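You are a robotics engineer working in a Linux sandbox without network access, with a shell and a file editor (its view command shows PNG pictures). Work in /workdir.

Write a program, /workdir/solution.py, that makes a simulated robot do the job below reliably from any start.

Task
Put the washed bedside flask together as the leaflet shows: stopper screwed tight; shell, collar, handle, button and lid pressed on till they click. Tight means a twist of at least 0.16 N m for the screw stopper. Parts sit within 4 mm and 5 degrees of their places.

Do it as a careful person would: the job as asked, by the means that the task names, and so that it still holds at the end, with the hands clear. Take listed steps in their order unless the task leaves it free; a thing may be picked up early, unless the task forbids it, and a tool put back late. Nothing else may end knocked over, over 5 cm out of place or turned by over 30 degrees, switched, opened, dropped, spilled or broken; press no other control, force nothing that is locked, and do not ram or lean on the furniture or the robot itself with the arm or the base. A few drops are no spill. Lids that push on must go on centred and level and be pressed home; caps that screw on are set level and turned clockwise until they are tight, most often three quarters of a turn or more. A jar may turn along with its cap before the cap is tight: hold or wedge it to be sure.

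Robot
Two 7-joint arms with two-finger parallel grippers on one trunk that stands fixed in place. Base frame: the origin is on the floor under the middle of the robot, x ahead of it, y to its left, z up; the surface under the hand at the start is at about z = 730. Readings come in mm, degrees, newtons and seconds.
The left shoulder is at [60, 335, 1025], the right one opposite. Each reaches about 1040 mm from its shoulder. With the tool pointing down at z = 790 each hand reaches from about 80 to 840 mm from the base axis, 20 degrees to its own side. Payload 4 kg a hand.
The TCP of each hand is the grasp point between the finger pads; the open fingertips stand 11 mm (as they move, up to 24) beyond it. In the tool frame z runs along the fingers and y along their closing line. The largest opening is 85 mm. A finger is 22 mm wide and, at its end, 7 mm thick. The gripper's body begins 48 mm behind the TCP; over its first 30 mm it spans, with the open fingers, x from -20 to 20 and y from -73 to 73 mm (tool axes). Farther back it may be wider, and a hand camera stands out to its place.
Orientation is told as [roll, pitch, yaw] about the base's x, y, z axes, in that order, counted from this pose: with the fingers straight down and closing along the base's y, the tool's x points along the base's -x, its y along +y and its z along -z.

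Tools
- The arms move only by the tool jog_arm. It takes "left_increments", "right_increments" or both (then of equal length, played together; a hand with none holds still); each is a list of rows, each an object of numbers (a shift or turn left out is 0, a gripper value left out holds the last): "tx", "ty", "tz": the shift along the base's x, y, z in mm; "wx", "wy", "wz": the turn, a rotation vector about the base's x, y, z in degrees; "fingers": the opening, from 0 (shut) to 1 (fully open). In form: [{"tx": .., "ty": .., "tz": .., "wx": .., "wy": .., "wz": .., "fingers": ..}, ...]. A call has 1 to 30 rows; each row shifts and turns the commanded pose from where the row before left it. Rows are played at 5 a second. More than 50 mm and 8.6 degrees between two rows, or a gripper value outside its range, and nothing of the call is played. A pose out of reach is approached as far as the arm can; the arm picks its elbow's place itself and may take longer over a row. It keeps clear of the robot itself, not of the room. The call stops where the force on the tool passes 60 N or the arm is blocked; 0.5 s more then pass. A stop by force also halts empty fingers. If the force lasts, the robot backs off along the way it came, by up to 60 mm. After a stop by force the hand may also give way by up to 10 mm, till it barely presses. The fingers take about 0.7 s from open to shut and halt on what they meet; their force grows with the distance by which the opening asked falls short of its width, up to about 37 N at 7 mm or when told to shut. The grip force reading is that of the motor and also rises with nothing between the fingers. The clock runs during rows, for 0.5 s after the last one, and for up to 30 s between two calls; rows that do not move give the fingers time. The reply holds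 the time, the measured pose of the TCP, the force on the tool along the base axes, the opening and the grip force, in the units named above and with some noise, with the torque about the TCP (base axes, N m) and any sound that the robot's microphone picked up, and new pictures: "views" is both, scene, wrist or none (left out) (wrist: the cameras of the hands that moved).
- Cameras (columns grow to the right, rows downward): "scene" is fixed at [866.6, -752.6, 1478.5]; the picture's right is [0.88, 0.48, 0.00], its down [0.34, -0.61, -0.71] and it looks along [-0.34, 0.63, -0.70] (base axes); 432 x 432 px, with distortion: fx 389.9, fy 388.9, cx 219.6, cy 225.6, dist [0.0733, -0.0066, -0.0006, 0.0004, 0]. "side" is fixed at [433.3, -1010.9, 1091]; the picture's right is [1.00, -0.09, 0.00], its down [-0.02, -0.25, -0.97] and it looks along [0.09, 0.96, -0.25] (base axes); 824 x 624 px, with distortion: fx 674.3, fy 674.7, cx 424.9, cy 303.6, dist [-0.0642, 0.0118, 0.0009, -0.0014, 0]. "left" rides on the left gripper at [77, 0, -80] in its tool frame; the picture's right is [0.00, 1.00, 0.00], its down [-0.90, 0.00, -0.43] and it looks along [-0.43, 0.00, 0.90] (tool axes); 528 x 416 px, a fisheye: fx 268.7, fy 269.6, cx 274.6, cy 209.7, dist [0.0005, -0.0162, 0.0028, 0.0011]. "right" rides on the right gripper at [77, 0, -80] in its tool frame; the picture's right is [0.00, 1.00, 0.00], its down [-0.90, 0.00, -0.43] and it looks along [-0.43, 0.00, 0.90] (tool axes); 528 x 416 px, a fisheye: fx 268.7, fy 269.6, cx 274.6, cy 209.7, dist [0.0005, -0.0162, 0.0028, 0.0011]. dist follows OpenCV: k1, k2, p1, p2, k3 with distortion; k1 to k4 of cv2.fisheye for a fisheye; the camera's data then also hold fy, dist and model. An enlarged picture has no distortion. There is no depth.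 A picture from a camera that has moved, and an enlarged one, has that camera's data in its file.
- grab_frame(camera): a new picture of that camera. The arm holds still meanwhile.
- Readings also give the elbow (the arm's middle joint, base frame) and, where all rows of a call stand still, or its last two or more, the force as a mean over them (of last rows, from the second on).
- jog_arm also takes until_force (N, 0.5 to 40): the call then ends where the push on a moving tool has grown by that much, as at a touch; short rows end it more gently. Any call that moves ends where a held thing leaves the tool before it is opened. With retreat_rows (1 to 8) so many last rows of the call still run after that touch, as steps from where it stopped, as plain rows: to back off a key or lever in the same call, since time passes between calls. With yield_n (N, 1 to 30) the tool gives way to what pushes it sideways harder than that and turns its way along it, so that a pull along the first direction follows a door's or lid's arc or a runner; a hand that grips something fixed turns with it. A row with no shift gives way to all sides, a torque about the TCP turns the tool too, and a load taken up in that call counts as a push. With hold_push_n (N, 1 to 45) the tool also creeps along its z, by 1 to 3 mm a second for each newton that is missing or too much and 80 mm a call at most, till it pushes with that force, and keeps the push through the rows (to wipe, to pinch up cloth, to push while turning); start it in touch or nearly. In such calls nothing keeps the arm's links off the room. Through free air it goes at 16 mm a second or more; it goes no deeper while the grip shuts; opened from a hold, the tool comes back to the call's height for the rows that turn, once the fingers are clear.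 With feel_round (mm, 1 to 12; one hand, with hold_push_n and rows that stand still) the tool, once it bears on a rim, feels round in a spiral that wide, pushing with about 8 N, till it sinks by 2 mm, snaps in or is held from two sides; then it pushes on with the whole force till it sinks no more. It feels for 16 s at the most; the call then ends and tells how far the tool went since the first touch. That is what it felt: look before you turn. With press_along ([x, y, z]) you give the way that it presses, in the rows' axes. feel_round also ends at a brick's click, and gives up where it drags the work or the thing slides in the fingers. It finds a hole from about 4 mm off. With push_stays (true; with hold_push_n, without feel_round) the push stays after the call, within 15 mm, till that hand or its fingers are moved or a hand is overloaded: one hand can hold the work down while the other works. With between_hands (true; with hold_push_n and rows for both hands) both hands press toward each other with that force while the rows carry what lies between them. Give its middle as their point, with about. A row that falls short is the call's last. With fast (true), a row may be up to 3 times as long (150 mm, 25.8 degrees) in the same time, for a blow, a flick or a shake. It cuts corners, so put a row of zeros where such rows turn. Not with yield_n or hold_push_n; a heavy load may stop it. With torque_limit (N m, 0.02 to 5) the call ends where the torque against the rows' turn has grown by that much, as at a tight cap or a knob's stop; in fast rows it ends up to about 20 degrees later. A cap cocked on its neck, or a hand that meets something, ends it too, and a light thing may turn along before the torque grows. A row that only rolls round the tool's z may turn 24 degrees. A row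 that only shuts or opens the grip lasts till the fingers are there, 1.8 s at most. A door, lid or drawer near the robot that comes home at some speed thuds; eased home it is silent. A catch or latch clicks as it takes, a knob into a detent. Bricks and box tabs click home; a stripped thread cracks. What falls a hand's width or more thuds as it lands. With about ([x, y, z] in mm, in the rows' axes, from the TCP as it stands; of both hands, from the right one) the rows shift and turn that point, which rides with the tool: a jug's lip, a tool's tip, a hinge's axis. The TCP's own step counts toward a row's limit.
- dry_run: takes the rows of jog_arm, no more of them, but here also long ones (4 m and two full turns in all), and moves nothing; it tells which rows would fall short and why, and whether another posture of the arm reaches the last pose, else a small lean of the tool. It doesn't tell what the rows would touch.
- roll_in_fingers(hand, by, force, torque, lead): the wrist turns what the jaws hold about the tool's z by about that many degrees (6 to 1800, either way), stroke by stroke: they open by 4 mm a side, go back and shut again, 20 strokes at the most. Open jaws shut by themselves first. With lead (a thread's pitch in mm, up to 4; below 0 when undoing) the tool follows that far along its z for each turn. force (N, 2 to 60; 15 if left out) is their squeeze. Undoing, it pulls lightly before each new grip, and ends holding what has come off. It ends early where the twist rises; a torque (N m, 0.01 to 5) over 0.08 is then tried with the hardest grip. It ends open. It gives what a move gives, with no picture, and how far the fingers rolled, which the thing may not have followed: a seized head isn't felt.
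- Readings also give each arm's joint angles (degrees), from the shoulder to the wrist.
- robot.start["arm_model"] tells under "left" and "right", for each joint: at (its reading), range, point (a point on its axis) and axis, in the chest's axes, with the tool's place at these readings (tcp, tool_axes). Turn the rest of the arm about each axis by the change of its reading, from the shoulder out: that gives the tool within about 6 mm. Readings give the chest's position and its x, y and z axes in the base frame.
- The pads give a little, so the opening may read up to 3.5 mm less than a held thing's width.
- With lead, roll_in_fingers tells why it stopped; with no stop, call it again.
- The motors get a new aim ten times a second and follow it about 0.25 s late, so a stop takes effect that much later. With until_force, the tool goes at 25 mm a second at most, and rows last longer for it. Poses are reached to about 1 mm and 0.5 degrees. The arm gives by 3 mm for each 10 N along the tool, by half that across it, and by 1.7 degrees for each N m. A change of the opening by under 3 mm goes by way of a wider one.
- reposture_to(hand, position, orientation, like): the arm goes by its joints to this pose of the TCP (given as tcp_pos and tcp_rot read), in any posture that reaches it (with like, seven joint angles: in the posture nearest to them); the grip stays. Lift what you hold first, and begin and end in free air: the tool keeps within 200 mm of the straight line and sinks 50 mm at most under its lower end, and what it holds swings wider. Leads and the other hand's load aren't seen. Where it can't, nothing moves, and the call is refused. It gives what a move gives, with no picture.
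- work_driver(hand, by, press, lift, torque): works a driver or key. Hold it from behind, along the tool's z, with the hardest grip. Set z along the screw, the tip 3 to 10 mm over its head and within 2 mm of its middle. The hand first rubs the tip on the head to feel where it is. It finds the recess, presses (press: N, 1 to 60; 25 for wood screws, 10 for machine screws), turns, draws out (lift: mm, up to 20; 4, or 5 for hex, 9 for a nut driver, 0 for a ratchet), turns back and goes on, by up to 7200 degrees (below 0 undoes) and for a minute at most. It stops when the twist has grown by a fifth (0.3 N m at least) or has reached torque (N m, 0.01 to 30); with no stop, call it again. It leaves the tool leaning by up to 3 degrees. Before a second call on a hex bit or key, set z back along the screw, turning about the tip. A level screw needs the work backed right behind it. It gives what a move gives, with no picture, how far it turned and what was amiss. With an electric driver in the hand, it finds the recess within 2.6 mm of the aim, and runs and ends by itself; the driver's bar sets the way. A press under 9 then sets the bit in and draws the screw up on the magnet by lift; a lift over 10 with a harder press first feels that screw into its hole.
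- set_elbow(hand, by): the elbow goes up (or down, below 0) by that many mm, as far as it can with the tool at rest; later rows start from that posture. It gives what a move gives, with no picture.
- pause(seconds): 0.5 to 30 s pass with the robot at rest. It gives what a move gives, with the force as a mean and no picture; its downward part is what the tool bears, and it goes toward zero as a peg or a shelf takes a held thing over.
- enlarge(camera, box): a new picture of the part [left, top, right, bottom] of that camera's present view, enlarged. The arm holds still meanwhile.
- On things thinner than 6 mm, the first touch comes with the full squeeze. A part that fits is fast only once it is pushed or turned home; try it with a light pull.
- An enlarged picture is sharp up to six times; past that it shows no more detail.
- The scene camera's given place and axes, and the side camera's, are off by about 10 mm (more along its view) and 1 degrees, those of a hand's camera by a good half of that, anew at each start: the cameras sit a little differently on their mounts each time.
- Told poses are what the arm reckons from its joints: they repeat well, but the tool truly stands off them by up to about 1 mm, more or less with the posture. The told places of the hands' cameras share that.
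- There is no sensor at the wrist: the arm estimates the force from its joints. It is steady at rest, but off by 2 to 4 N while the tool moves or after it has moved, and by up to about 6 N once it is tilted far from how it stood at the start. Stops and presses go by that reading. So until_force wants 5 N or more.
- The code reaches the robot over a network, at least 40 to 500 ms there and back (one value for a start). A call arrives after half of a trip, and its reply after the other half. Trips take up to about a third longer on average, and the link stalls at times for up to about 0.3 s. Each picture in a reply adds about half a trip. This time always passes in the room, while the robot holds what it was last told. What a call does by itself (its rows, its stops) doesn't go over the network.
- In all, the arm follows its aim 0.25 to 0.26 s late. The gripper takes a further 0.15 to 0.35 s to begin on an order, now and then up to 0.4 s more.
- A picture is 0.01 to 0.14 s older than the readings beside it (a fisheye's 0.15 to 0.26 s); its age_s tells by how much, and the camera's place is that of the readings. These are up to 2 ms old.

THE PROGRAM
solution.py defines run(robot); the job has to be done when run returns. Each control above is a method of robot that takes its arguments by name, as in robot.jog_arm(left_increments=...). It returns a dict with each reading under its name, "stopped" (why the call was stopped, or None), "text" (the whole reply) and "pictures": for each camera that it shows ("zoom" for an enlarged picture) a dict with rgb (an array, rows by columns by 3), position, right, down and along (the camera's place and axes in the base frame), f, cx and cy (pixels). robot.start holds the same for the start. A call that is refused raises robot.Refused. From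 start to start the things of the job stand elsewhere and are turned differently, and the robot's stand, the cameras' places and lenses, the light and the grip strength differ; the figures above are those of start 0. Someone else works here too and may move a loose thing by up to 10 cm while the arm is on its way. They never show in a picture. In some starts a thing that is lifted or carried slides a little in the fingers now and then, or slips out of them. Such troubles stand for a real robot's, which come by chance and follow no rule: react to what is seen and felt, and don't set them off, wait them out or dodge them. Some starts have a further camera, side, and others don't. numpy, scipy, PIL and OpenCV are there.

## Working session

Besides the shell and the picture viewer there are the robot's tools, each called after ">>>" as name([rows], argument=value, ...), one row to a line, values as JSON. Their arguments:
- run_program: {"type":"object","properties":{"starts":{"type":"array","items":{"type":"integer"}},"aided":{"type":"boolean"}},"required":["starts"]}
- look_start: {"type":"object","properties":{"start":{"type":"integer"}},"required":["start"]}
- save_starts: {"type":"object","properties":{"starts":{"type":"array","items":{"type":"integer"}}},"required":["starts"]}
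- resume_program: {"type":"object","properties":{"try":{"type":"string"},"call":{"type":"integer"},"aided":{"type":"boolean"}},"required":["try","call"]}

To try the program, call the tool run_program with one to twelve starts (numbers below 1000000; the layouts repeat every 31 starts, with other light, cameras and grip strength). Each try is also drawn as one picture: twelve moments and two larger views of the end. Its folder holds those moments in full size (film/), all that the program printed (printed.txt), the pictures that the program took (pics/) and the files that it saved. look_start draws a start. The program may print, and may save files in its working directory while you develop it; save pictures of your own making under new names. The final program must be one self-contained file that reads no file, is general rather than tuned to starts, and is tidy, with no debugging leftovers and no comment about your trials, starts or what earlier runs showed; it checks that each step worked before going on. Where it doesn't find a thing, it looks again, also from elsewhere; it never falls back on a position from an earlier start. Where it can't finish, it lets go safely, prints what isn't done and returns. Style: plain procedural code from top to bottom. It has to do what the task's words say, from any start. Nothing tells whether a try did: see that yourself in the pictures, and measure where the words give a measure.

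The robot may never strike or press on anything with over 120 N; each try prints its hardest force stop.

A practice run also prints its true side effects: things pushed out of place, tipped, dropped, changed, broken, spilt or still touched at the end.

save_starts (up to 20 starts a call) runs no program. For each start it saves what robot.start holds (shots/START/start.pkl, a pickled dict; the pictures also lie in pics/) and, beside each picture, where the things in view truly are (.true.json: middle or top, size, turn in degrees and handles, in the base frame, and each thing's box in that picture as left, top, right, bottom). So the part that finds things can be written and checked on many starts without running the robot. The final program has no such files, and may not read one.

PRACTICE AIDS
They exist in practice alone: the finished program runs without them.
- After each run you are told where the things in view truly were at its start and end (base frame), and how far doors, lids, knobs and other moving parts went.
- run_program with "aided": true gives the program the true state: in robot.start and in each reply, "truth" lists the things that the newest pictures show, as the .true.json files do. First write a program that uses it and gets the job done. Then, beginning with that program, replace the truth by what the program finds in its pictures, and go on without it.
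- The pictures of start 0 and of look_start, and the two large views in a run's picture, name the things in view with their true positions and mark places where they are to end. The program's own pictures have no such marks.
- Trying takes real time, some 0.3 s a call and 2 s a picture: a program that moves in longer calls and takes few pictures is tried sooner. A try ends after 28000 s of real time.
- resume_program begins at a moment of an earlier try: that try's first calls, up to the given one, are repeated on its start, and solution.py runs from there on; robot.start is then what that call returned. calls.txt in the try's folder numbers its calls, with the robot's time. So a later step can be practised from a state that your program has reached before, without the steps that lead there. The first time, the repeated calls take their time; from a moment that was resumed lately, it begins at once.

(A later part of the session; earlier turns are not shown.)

>>> run_program(starts=[208,209,210,211,212,213,214,215,216])

```text
start 208: the program ran to its end; ended at 740 s after 401 calls; force stops 0; side effects: none; picture: runs/050_start208/film.png
truly, at the start (base frame, mm): flask foot middle [615.0, 97.0, 741.0], turned 128.0 degrees; rubber cushion middle [612.0, -98.0, 742.0], turned 51.0 degrees; glass liner middle [716.0, -153.0, 811.0], turned -62.0 degrees; cork spacer middle [467.0, -9.0, 740.0], turned -29.0 degrees; neck seal middle [674.0, -21.0, 737.0], turned 85.0 degrees; tea strainer middle [633.0, -206.0, 764.0], turned 13.0 degrees; steel shell middle [492.0, 125.0, 805.0], turned -138.0 degrees; spout collar middle [897.0, -136.0, 762.0], turned 46.0 degrees; flask handle middle [746.0, -231.0, 788.0], turned -129.0 degrees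; screw stopper middle [515.0, -159.0, 747.0], turned -47.0 degrees; pour button middle [557.0, -232.0, 741.0], turned 118.0 degrees; steel lid middle [655.0, -344.0, 753.0], turned -121.0 degrees; door lever middle [609.0, 625.0, 1021.0], turned to -0.0 degrees (shut 0.0, open 40.0); leaflet middle [791.0, 189.0, 863.0], turned -49.0 degrees; room light switch rocker middle [838.0, 343.0, 1243.0], turned to 7.0 degrees (shut -7.0, open 7.0)
truly, at the end (base frame, mm): flask foot middle [615.0, 99.0, 741.0], turned 128.0 degrees; rubber cushion middle [615.0, 99.0, 754.0], turned 111.0 degrees; glass liner middle [615.0, 100.0, 847.0], turned -47.0 degrees; cork spacer middle [615.0, 99.0, 897.0], turned -15.0 degrees; neck seal middle [615.0, 100.0, 925.0], turned 85.0 degrees; tea strainer middle [615.0, 99.0, 922.0], turned 60.0 degrees; steel shell middle [615.0, 99.0, 817.0], turned -138.0 degrees; spout collar middle [612.0, 101.0, 914.0], turned 151.0 degrees; flask handle middle [560.0, 130.0, 865.0], turned 151.0 degrees; screw stopper middle [615.0, 99.0, 955.0], turned 163.0 degrees; pour button middle [615.0, 99.0, 973.0], turned 178.0 degrees; steel lid middle [615.0, 99.0, 970.0], turned -61.0 degrees; door lever middle [609.0, 625.0, 1021.0], turned to -0.0 degrees (shut 0.0, open 40.0); door middle [404.0, 829.0, 999.0], turned to 0.0 degrees (shut 0.0, open 100.0); room light switch rocker middle [838.0, 343.0, 1243.0], turned to 7.0 degrees (shut -7.0, open 7.0)
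truly, parts that move: door lever turns from 0 (shut) to 40 (open) degrees: -0 at the start, -0 to -0 on the way, -0 at the end; room light switch rocker turns from -7 (shut) to 7 (open) degrees: 7 at the start, 7 to 7 on the way, 7 at the end; door turns from 0 (shut) to 100 (open) degrees: 0 at the start, 0 to 0 on the way, 0 at the end
The flask is put together.

start 209: the program ran to its end; ended at 719 s after 397 calls; force stops 0; side effects: none; picture: runs/050_start209/film.png
truly, at the start (base frame, mm): flask foot middle [558.0, -53.0, 741.0], turned 143.0 degrees; rubber cushion middle [620.0, -203.0, 742.0], turned 157.0 degrees; glass liner middle [721.0, 56.0, 811.0], turned 110.0 degrees; cork spacer middle [458.0, 25.0, 740.0], turned -48.0 degrees; neck seal middle [409.0, 159.0, 737.0], turned 25.0 degrees; tea strainer middle [608.0, -286.0, 764.0], turned -54.0 degrees; steel shell middle [538.0, 153.0, 805.0], turned 134.0 degrees; spout collar middle [834.0, -159.0, 762.0], turned 49.0 degrees; flask handle middle [749.0, -92.0, 788.0], turned -144.0 degrees; screw stopper middle [514.0, -173.0, 747.0], turned 67.0 degrees; pour button middle [434.0, -59.0, 741.0], turned 141.0 degrees; steel lid middle [786.0, -279.0, 753.0], turned -108.0 degrees; leaflet middle [850.0, 183.0, 863.0], turned -38.0 degrees
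truly, at the end (base frame, mm): flask foot middle [559.0, -53.0, 741.0], turned 142.0 degrees; rubber cushion middle [559.0, -53.0, 754.0], turned 171.0 degrees; glass liner middle [559.0, -54.0, 847.0], turned 94.0 degrees; cork spacer middle [559.0, -54.0, 897.0], turned -48.0 degrees; neck seal middle [559.0, -54.0, 925.0], turned -5.0 degrees; tea strainer middle [559.0, -53.0, 922.0], turned -27.0 degrees; steel shell middle [559.0, -53.0, 817.0], turned 118.0 degrees; spout collar middle [557.0, -50.0, 914.0], turned 119.0 degrees; flask handle middle [528.0, 2.0, 865.0], turned 120.0 degrees; screw stopper middle [559.0, -53.0, 955.0], turned -97.0 degrees; pour button middle [559.0, -53.0, 973.0], turned 141.0 degrees; steel lid middle [559.0, -53.0, 970.0], turned -78.0 degrees; door lever middle [609.0, 695.0, 1021.0], turned to -0.0 degrees (shut 0.0, open 40.0)
truly, parts that move: door lever turns from 0 (shut) to 40 (open) degrees: -0 at the start, -0 to -0 on the way, -0 at the end
The flask is put together.

start 210: the program ran to its end; ended at 700 s after 346 calls; force stops 0; side effects: none; picture: runs/050_start210/film.png
truly, at the start (base frame, mm): flask foot middle [296.0, 62.0, 741.0], turned 166.0 degrees; rubber cushion middle [343.0, -217.0, 742.0], turned 125.0 degrees; glass liner middle [416.0, 94.0, 811.0], turned -37.0 degrees; cork spacer middle [468.0, 226.0, 740.0], turned -94.0 degrees; neck seal middle [388.0, 296.0, 737.0], turned -108.0 degrees; tea strainer middle [393.0, -323.0, 764.0], turned 139.0 degrees; steel shell middle [525.0, 82.0, 805.0], turned 174.0 degrees; spout collar middle [496.0, -77.0, 762.0], turned -66.0 degrees; flask handle middle [310.0, -92.0, 788.0], turned 69.0 degrees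; screw stopper middle [436.0, -190.0, 747.0], turned -160.0 degrees; pour button middle [362.0, -43.0, 741.0], turned -129.0 degrees; steel lid middle [527.0, -203.0, 753.0], turned -123.0 degrees; shower gel bottle middle [360.0, -450.0, 794.0], turned -87.0 degrees; shampoo bottle middle [490.0, -455.0, 794.0], turned -85.0 degrees; leaflet middle [744.0, 65.0, 863.0], turned -91.0 degrees
truly, at the end (base frame, mm): flask foot middle [401.0, -108.0, 741.0], turned 180.0 degrees; rubber cushion middle [401.0, -109.0, 754.0], turned 19.0 degrees; glass liner middle [401.0, -108.0, 847.0], turned -54.0 degrees; cork spacer middle [401.0, -109.0, 897.0], turned -141.0 degrees; neck seal middle [401.0, -108.0, 925.0], turned -155.0 degrees; tea strainer middle [401.0, -108.0, 922.0], turned 169.0 degrees; steel shell middle [401.0, -108.0, 817.0], turned 143.0 degrees; spout collar middle [398.0, -110.0, 914.0], turned -151.0 degrees; flask handle middle [346.0, -139.0, 865.0], turned -151.0 degrees; screw stopper middle [401.0, -108.0, 955.0], turned 34.0 degrees; pour button middle [401.0, -108.0, 973.0], turned -114.0 degrees; steel lid middle [401.0, -108.0, 970.0], turned -108.0 degrees; shampoo bottle middle [490.0, -455.0, 794.0], turned -85.0 degrees; shower gel bottle middle [360.0, -450.0, 794.0], turned -87.0 degrees; conditioner bottle middle [365.0, -540.0, 794.0], turned -96.0 degrees; drip dish middle [585.0, -515.0, 739.0], turned -88.0 degrees
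truly, parts that move: room light switch rocker turns from -7 (shut) to 7 (open) degrees: 7 at the start, 7 to 7 on the way, 7 at the end
The flask is put together.

start 211: the program ran to its end; ended at 878 s after 350 calls; force stops 0; side effects: none; picture: runs/050_start211/film.png
truly, at the start (base frame, mm): flask foot middle [583.0, -303.0, 741.0], turned 11.0 degrees; rubber cushion middle [407.0, 181.0, 742.0], turned 129.0 degrees; glass liner middle [557.0, 219.0, 811.0], turned -139.0 degrees; cork spacer middle [382.0, 271.0, 740.0], turned 26.0 degrees; neck seal middle [628.0, 50.0, 737.0], turned -57.0 degrees; tea strainer middle [642.0, -109.0, 764.0], turned -176.0 degrees; steel shell middle [648.0, 331.0, 805.0], turned 78.0 degrees; spout collar middle [541.0, -52.0, 762.0], turned 158.0 degrees; flask handle middle [463.0, -188.0, 788.0], turned -172.0 degrees; screw stopper middle [505.0, 90.0, 747.0], turned -114.0 degrees; pour button middle [436.0, -336.0, 741.0], turned 70.0 degrees; steel lid middle [379.0, -27.0, 753.0], turned -41.0 degrees; shampoo bottle middle [540.0, -405.0, 794.0], turned -85.0 degrees; shower gel bottle middle [410.0, -400.0, 794.0], turned -87.0 degrees; leaflet middle [837.0, 26.0, 863.0], turned -83.0 degrees; conditioner bottle middle [415.0, -490.0, 794.0], turned -96.0 degrees
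truly, at the end (base frame, mm): flask foot middle [405.0, 76.0, 741.0], turned 25.0 degrees; rubber cushion middle [405.0, 76.0, 754.0], turned 85.0 degrees; glass liner middle [405.0, 76.0, 847.0], turned -170.0 degrees; cork spacer middle [405.0, 76.0, 897.0], turned 11.0 degrees; neck seal middle [405.0, 76.0, 925.0], turned -56.0 degrees; tea strainer middle [406.0, 76.0, 922.0], turned -147.0 degrees; steel shell middle [405.0, 76.0, 817.0], turned 47.0 degrees; spout collar middle [403.0, 79.0, 914.0], turned 134.0 degrees; flask handle middle [361.0, 122.0, 865.0], turned 134.0 degrees; screw stopper middle [405.0, 76.0, 955.0], turned 65.0 degrees; pour button middle [405.0, 76.0, 973.0], turned 130.0 degrees; steel lid middle [406.0, 76.0, 971.0], turned -41.0 degrees; conditioner bottle middle [415.0, -490.0, 794.0], turned -96.0 degrees; shower gel bottle middle [410.0, -400.0, 794.0], turned -87.0 degrees; shampoo bottle middle [540.0, -405.0, 794.0], turned -85.0 degrees; drip dish middle [635.0, -465.0, 739.0], turned -88.0 degrees
cushion: it has slipped out of the fingers
collar: it has slid in the fingers
The flask is put together.

start 212: the program ran to its end; ended at 654 s after 340 calls; force stops 0; side effects: none; picture: runs/050_start212/film.png
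truly, at the start (base frame, mm): flask foot middle [615.0, -62.0, 741.0], turned -53.0 degrees; rubber cushion middle [647.0, -227.0, 742.0], turned 112.0 degrees; glass liner middle [451.0, 48.0, 811.0], turned -170.0 degrees; cork spacer middle [589.0, 82.0, 740.0], turned 147.0 degrees; neck seal middle [512.0, -36.0, 737.0], turned -14.0 degrees; tea strainer middle [710.0, -343.0, 764.0], turned 72.0 degrees; steel shell middle [388.0, -44.0, 805.0], turned 152.0 degrees; spout collar middle [851.0, -140.0, 762.0], turned -108.0 degrees; flask handle middle [737.0, -61.0, 788.0], turned -24.0 degrees; screw stopper middle [715.0, -121.0, 747.0], turned 45.0 degrees; pour button middle [758.0, -264.0, 741.0], turned 113.0 degrees; steel lid middle [776.0, -413.0, 753.0], turned 176.0 degrees
truly, at the end (base frame, mm): flask foot middle [507.0, -141.0, 741.0], turned -54.0 degrees; rubber cushion middle [507.0, -141.0, 754.0], turned 127.0 degrees; glass liner middle [507.0, -140.0, 847.0], turned 174.0 degrees; cork spacer middle [508.0, -141.0, 897.0], turned 131.0 degrees; neck seal middle [507.0, -141.0, 925.0], turned -29.0 degrees; tea strainer middle [507.0, -141.0, 922.0], turned 100.0 degrees; steel shell middle [507.0, -141.0, 817.0], turned 137.0 degrees; spout collar middle [507.0, -145.0, 914.0], turned -92.0 degrees; flask handle middle [505.0, -204.0, 865.0], turned -92.0 degrees; screw stopper middle [507.0, -141.0, 955.0], turned -136.0 degrees; pour button middle [507.0, -141.0, 973.0], turned 128.0 degrees; steel lid middle [507.0, -141.0, 970.0], turned -155.0 degrees; door lever middle [644.0, 660.0, 1021.0], turned to -0.0 degrees (shut 0.0, open 40.0); door middle [440.0, 864.0, 999.0], turned to 0.0 degrees (shut 0.0, open 100.0)
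truly, parts that move: room light switch rocker turns from -7 (shut) to 7 (open) degrees: 7 at the start, 7 to 7 on the way, 7 at the end; door lever turns from 0 (shut) to 40 (open) degrees: -0 at the start, -0 to -0 on the way, -0 at the end; door turns from 0 (shut) to 100 (open) degrees: 0 at the start, 0 to 0 on the way, 0 at the end
The flask is put together.

start 213: the program ran to its end; ended at 852 s after 376 calls; force stops 0; side effects: none; picture: runs/050_start213/film.png
truly, at the start (base frame, mm): flask foot middle [380.0, 50.0, 741.0], turned -136.0 degrees; rubber cushion middle [448.0, 165.0, 742.0], turned 84.0 degrees; glass liner middle [597.0, 31.0, 811.0], turned -125.0 degrees; cork spacer middle [690.0, 78.0, 740.0], turned 134.0 degrees; neck seal middle [312.0, 134.0, 737.0], turned 70.0 degrees; tea strainer middle [508.0, -3.0, 764.0], turned 103.0 degrees; steel shell middle [589.0, 207.0, 805.0], turned 44.0 degrees; spout collar middle [919.0, -55.0, 762.0], turned 129.0 degrees; flask handle middle [738.0, -10.0, 788.0], turned -114.0 degrees; screw stopper middle [696.0, -71.0, 747.0], turned -16.0 degrees; pour button middle [742.0, -181.0, 741.0], turned 140.0 degrees; steel lid middle [804.0, -212.0, 753.0], turned 47.0 degrees; leaflet middle [810.0, 285.0, 863.0], turned -48.0 degrees
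truly, at the end (base frame, mm): flask foot middle [380.0, 49.0, 741.0], turned -137.0 degrees; rubber cushion middle [380.0, 49.0, 754.0], turned 83.0 degrees; glass liner middle [380.0, 50.0, 847.0], turned -141.0 degrees; cork spacer middle [380.0, 50.0, 897.0], turned 118.0 degrees; neck seal middle [380.0, 50.0, 925.0], turned 54.0 degrees; tea strainer middle [380.0, 49.0, 922.0], turned 116.0 degrees; steel shell middle [380.0, 49.0, 817.0], turned 14.0 degrees; spout collar middle [380.0, 45.0, 914.0], turned -91.0 degrees; flask handle middle [379.0, -14.0, 865.0], turned -91.0 degrees; screw stopper middle [380.0, 49.0, 955.0], turned -172.0 degrees; pour button middle [380.0, 49.0, 973.0], turned 170.0 degrees; steel lid middle [380.0, 49.0, 971.0], turned 93.0 degrees; door lever middle [609.0, 766.0, 1021.0], turned to -0.0 degrees (shut 0.0, open 40.0); room light switch rocker middle [838.0, 485.0, 1243.0], turned to 7.0 degrees (shut -7.0, open 7.0)
truly, parts that move: room light switch rocker turns from -7 (shut) to 7 (open) degrees: 7 at the start, 7 to 7 on the way, 7 at the end; door lever turns from 0 (shut) to 40 (open) degrees: -0 at the start, -0 to -0 on the way, -0 at the end
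collar: it is turned differently
stopper: it is not where it was
The flask is put together.

start 214: the program ran to its end; ended at 698 s after 325 calls; force stops 0; side effects: none; picture: runs/050_start214/film.png
truly, at the start (base frame, mm): flask foot middle [528.0, -158.0, 741.0], turned 128.0 degrees; rubber cushion middle [416.0, 55.0, 742.0], turned 138.0 degrees; glass liner middle [545.0, 21.0, 811.0], turned -169.0 degrees; cork spacer middle [654.0, -77.0, 740.0], turned -48.0 degrees; neck seal middle [380.0, -7.0, 737.0], turned -111.0 degrees; tea strainer middle [727.0, -427.0, 764.0], turned -104.0 degrees; steel shell middle [579.0, 204.0, 805.0], turned 173.0 degrees; spout collar middle [790.0, -171.0, 762.0], turned 127.0 degrees; flask handle middle [884.0, -369.0, 788.0], turned -10.0 degrees; screw stopper middle [614.0, -221.0, 747.0], turned -127.0 degrees; pour button middle [420.0, -73.0, 741.0], turned 72.0 degrees; steel lid middle [668.0, -288.0, 753.0], turned 123.0 degrees
truly, at the end (base frame, mm): flask foot middle [529.0, -159.0, 741.0], turned 127.0 degrees; rubber cushion middle [529.0, -158.0, 754.0], turned 106.0 degrees; glass liner middle [529.0, -158.0, 847.0], turned 175.0 degrees; cork spacer middle [529.0, -158.0, 897.0], turned -49.0 degrees; neck seal middle [529.0, -158.0, 925.0], turned -142.0 degrees; tea strainer middle [529.0, -158.0, 922.0], turned -77.0 degrees; steel shell middle [529.0, -159.0, 817.0], turned 133.0 degrees; spout collar middle [527.0, -162.0, 914.0], turned -121.0 degrees; flask handle middle [496.0, -212.0, 865.0], turned -122.0 degrees; screw stopper middle [529.0, -159.0, 955.0], turned 63.0 degrees; pour button middle [529.0, -159.0, 973.0], turned 65.0 degrees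; steel lid middle [529.0, -159.0, 970.0], turned 139.0 degrees; door lever middle [609.0, 625.0, 1021.0], turned to -0.0 degrees (shut 0.0, open 40.0); door middle [404.0, 829.0, 999.0], turned to 0.0 degrees (shut 0.0, open 100.0)
truly, parts that move: door lever turns from 0 (shut) to 40 (open) degrees: -0 at the start, -0 to -0 on the way, -0 at the end; door turns from 0 (shut) to 100 (open) degrees: 0 at the start, 0 to 0 on the way, 0 at the end
The flask is put together.

start 215: the program ran to its end; ended at 609 s after 281 calls; force stops 0; side effects: none; picture: runs/050_start215/film.png
truly, at the start (base frame, mm): flask foot middle [384.0, 3.0, 741.0], turned -153.0 degrees; rubber cushion middle [427.0, 254.0, 742.0], turned 176.0 degrees; glass liner middle [387.0, -184.0, 811.0], turned -94.0 degrees; cork spacer middle [457.0, 170.0, 740.0], turned 158.0 degrees; neck seal middle [547.0, 198.0, 737.0], turned 103.0 degrees; tea strainer middle [352.0, -90.0, 764.0], turned 87.0 degrees; steel shell middle [557.0, 107.0, 805.0], turned -81.0 degrees; spout collar middle [571.0, -254.0, 762.0], turned 96.0 degrees; flask handle middle [503.0, -68.0, 788.0], turned -90.0 degrees; screw stopper middle [626.0, -153.0, 747.0], turned -100.0 degrees; pour button middle [376.0, 196.0, 741.0], turned 91.0 degrees; steel lid middle [327.0, -335.0, 753.0], turned 50.0 degrees; shampoo bottle middle [490.0, -455.0, 794.0], turned -85.0 degrees; shower gel bottle middle [360.0, -450.0, 794.0], turned -87.0 degrees; leaflet middle [786.0, -46.0, 863.0], turned -92.0 degrees; drip dish middle [585.0, -515.0, 739.0], turned -88.0 degrees
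truly, at the end (base frame, mm): flask foot middle [384.0, 2.0, 741.0], turned -154.0 degrees; rubber cushion middle [384.0, 2.0, 754.0], turned 130.0 degrees; glass liner middle [384.0, 1.0, 847.0], turned -80.0 degrees; cork spacer middle [384.0, 2.0, 897.0], turned 157.0 degrees; neck seal middle [384.0, 2.0, 925.0], turned 73.0 degrees; tea strainer middle [384.0, 2.0, 922.0], turned 106.0 degrees; steel shell middle [384.0, 2.0, 817.0], turned -98.0 degrees; spout collar middle [381.0, 5.0, 914.0], turned 134.0 degrees; flask handle middle [340.0, 48.0, 865.0], turned 133.0 degrees; screw stopper middle [384.0, 2.0, 955.0], turned 110.0 degrees; pour button middle [384.0, 2.0, 973.0], turned 76.0 degrees; steel lid middle [384.0, 2.0, 971.0], turned 95.0 degrees; shampoo bottle middle [490.0, -455.0, 794.0], turned -85.0 degrees; shower gel bottle middle [360.0, -450.0, 794.0], turned -87.0 degrees; conditioner bottle middle [365.0, -540.0, 794.0], turned -96.0 degrees; drip dish middle [585.0, -515.0, 739.0], turned -88.0 degrees
The flask is put together.

start 216: the program ran to its end; ended at 780 s after 313 calls; force stops 0; side effects: none; picture: runs/050_start216/film.png
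truly, at the start (base frame, mm): flask foot middle [615.0, -27.0, 741.0], turned 65.0 degrees; rubber cushion middle [492.0, 57.0, 742.0], turned 177.0 degrees; glass liner middle [639.0, 141.0, 811.0], turned 175.0 degrees; cork spacer middle [507.0, 170.0, 740.0], turned 72.0 degrees; neck seal middle [554.0, 267.0, 737.0], turned -85.0 degrees; tea strainer middle [728.0, 75.0, 764.0], turned 111.0 degrees; steel shell middle [528.0, 415.0, 805.0], turned 145.0 degrees; spout collar middle [858.0, -30.0, 762.0], turned -53.0 degrees; flask handle middle [426.0, 80.0, 788.0], turned 30.0 degrees; screw stopper middle [693.0, -266.0, 747.0], turned 136.0 degrees; pour button middle [580.0, -162.0, 741.0], turned 134.0 degrees; steel lid middle [695.0, -122.0, 753.0], turned 144.0 degrees; leaflet middle [828.0, 289.0, 863.0], turned -38.0 degrees
truly, at the end (base frame, mm): flask foot middle [512.0, -44.0, 741.0], turned 63.0 degrees; rubber cushion middle [512.0, -44.0, 754.0], turned 160.0 degrees; glass liner middle [512.0, -44.0, 847.0], turned 159.0 degrees; cork spacer middle [512.0, -43.0, 897.0], turned 56.0 degrees; neck seal middle [512.0, -44.0, 925.0], turned -116.0 degrees; tea strainer middle [512.0, -43.0, 922.0], turned 91.0 degrees; steel shell middle [512.0, -44.0, 817.0], turned 99.0 degrees; spout collar middle [510.0, -47.0, 914.0], turned -121.0 degrees; flask handle middle [479.0, -98.0, 865.0], turned -122.0 degrees; screw stopper middle [512.0, -44.0, 955.0], turned -14.0 degrees; pour button middle [512.0, -44.0, 973.0], turned 149.0 degrees; steel lid middle [512.0, -44.0, 971.0], turned 159.0 degrees; door lever middle [573.0, 801.0, 1021.0], turned to -0.0 degrees (shut 0.0, open 40.0); room light switch rocker middle [803.0, 520.0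, 1243.0], turned to 7.0 degrees (shut -7.0, open 7.0)
truly, parts that move: room light switch rocker turns from -7 (shut) to 7 (open) degrees: 7 at the start, 7 to 7 on the way, 7 at the end; door lever turns from 0 (shut) to 40 (open) degrees: -0 at the start, -0 to -0 on the way, -0 at the end
The flask is put together.
```

View /workdir/runs/050_start211/film.png

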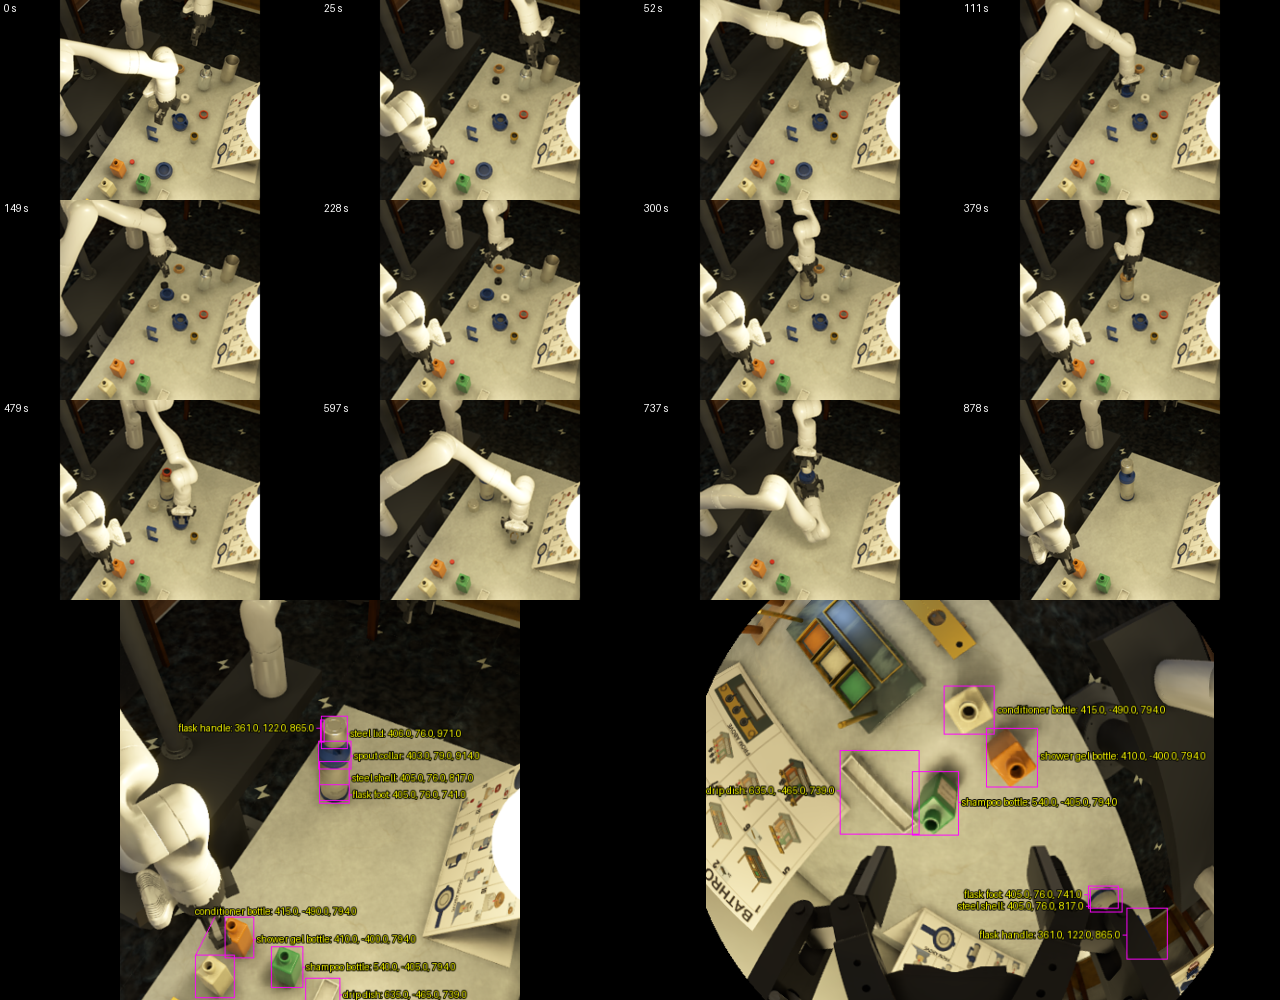

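```bash
cd /workdir; cmp solution.py runs/050_start211/solution.py && echo "final file is the tested one"
```

```text
final file is the tested one
```

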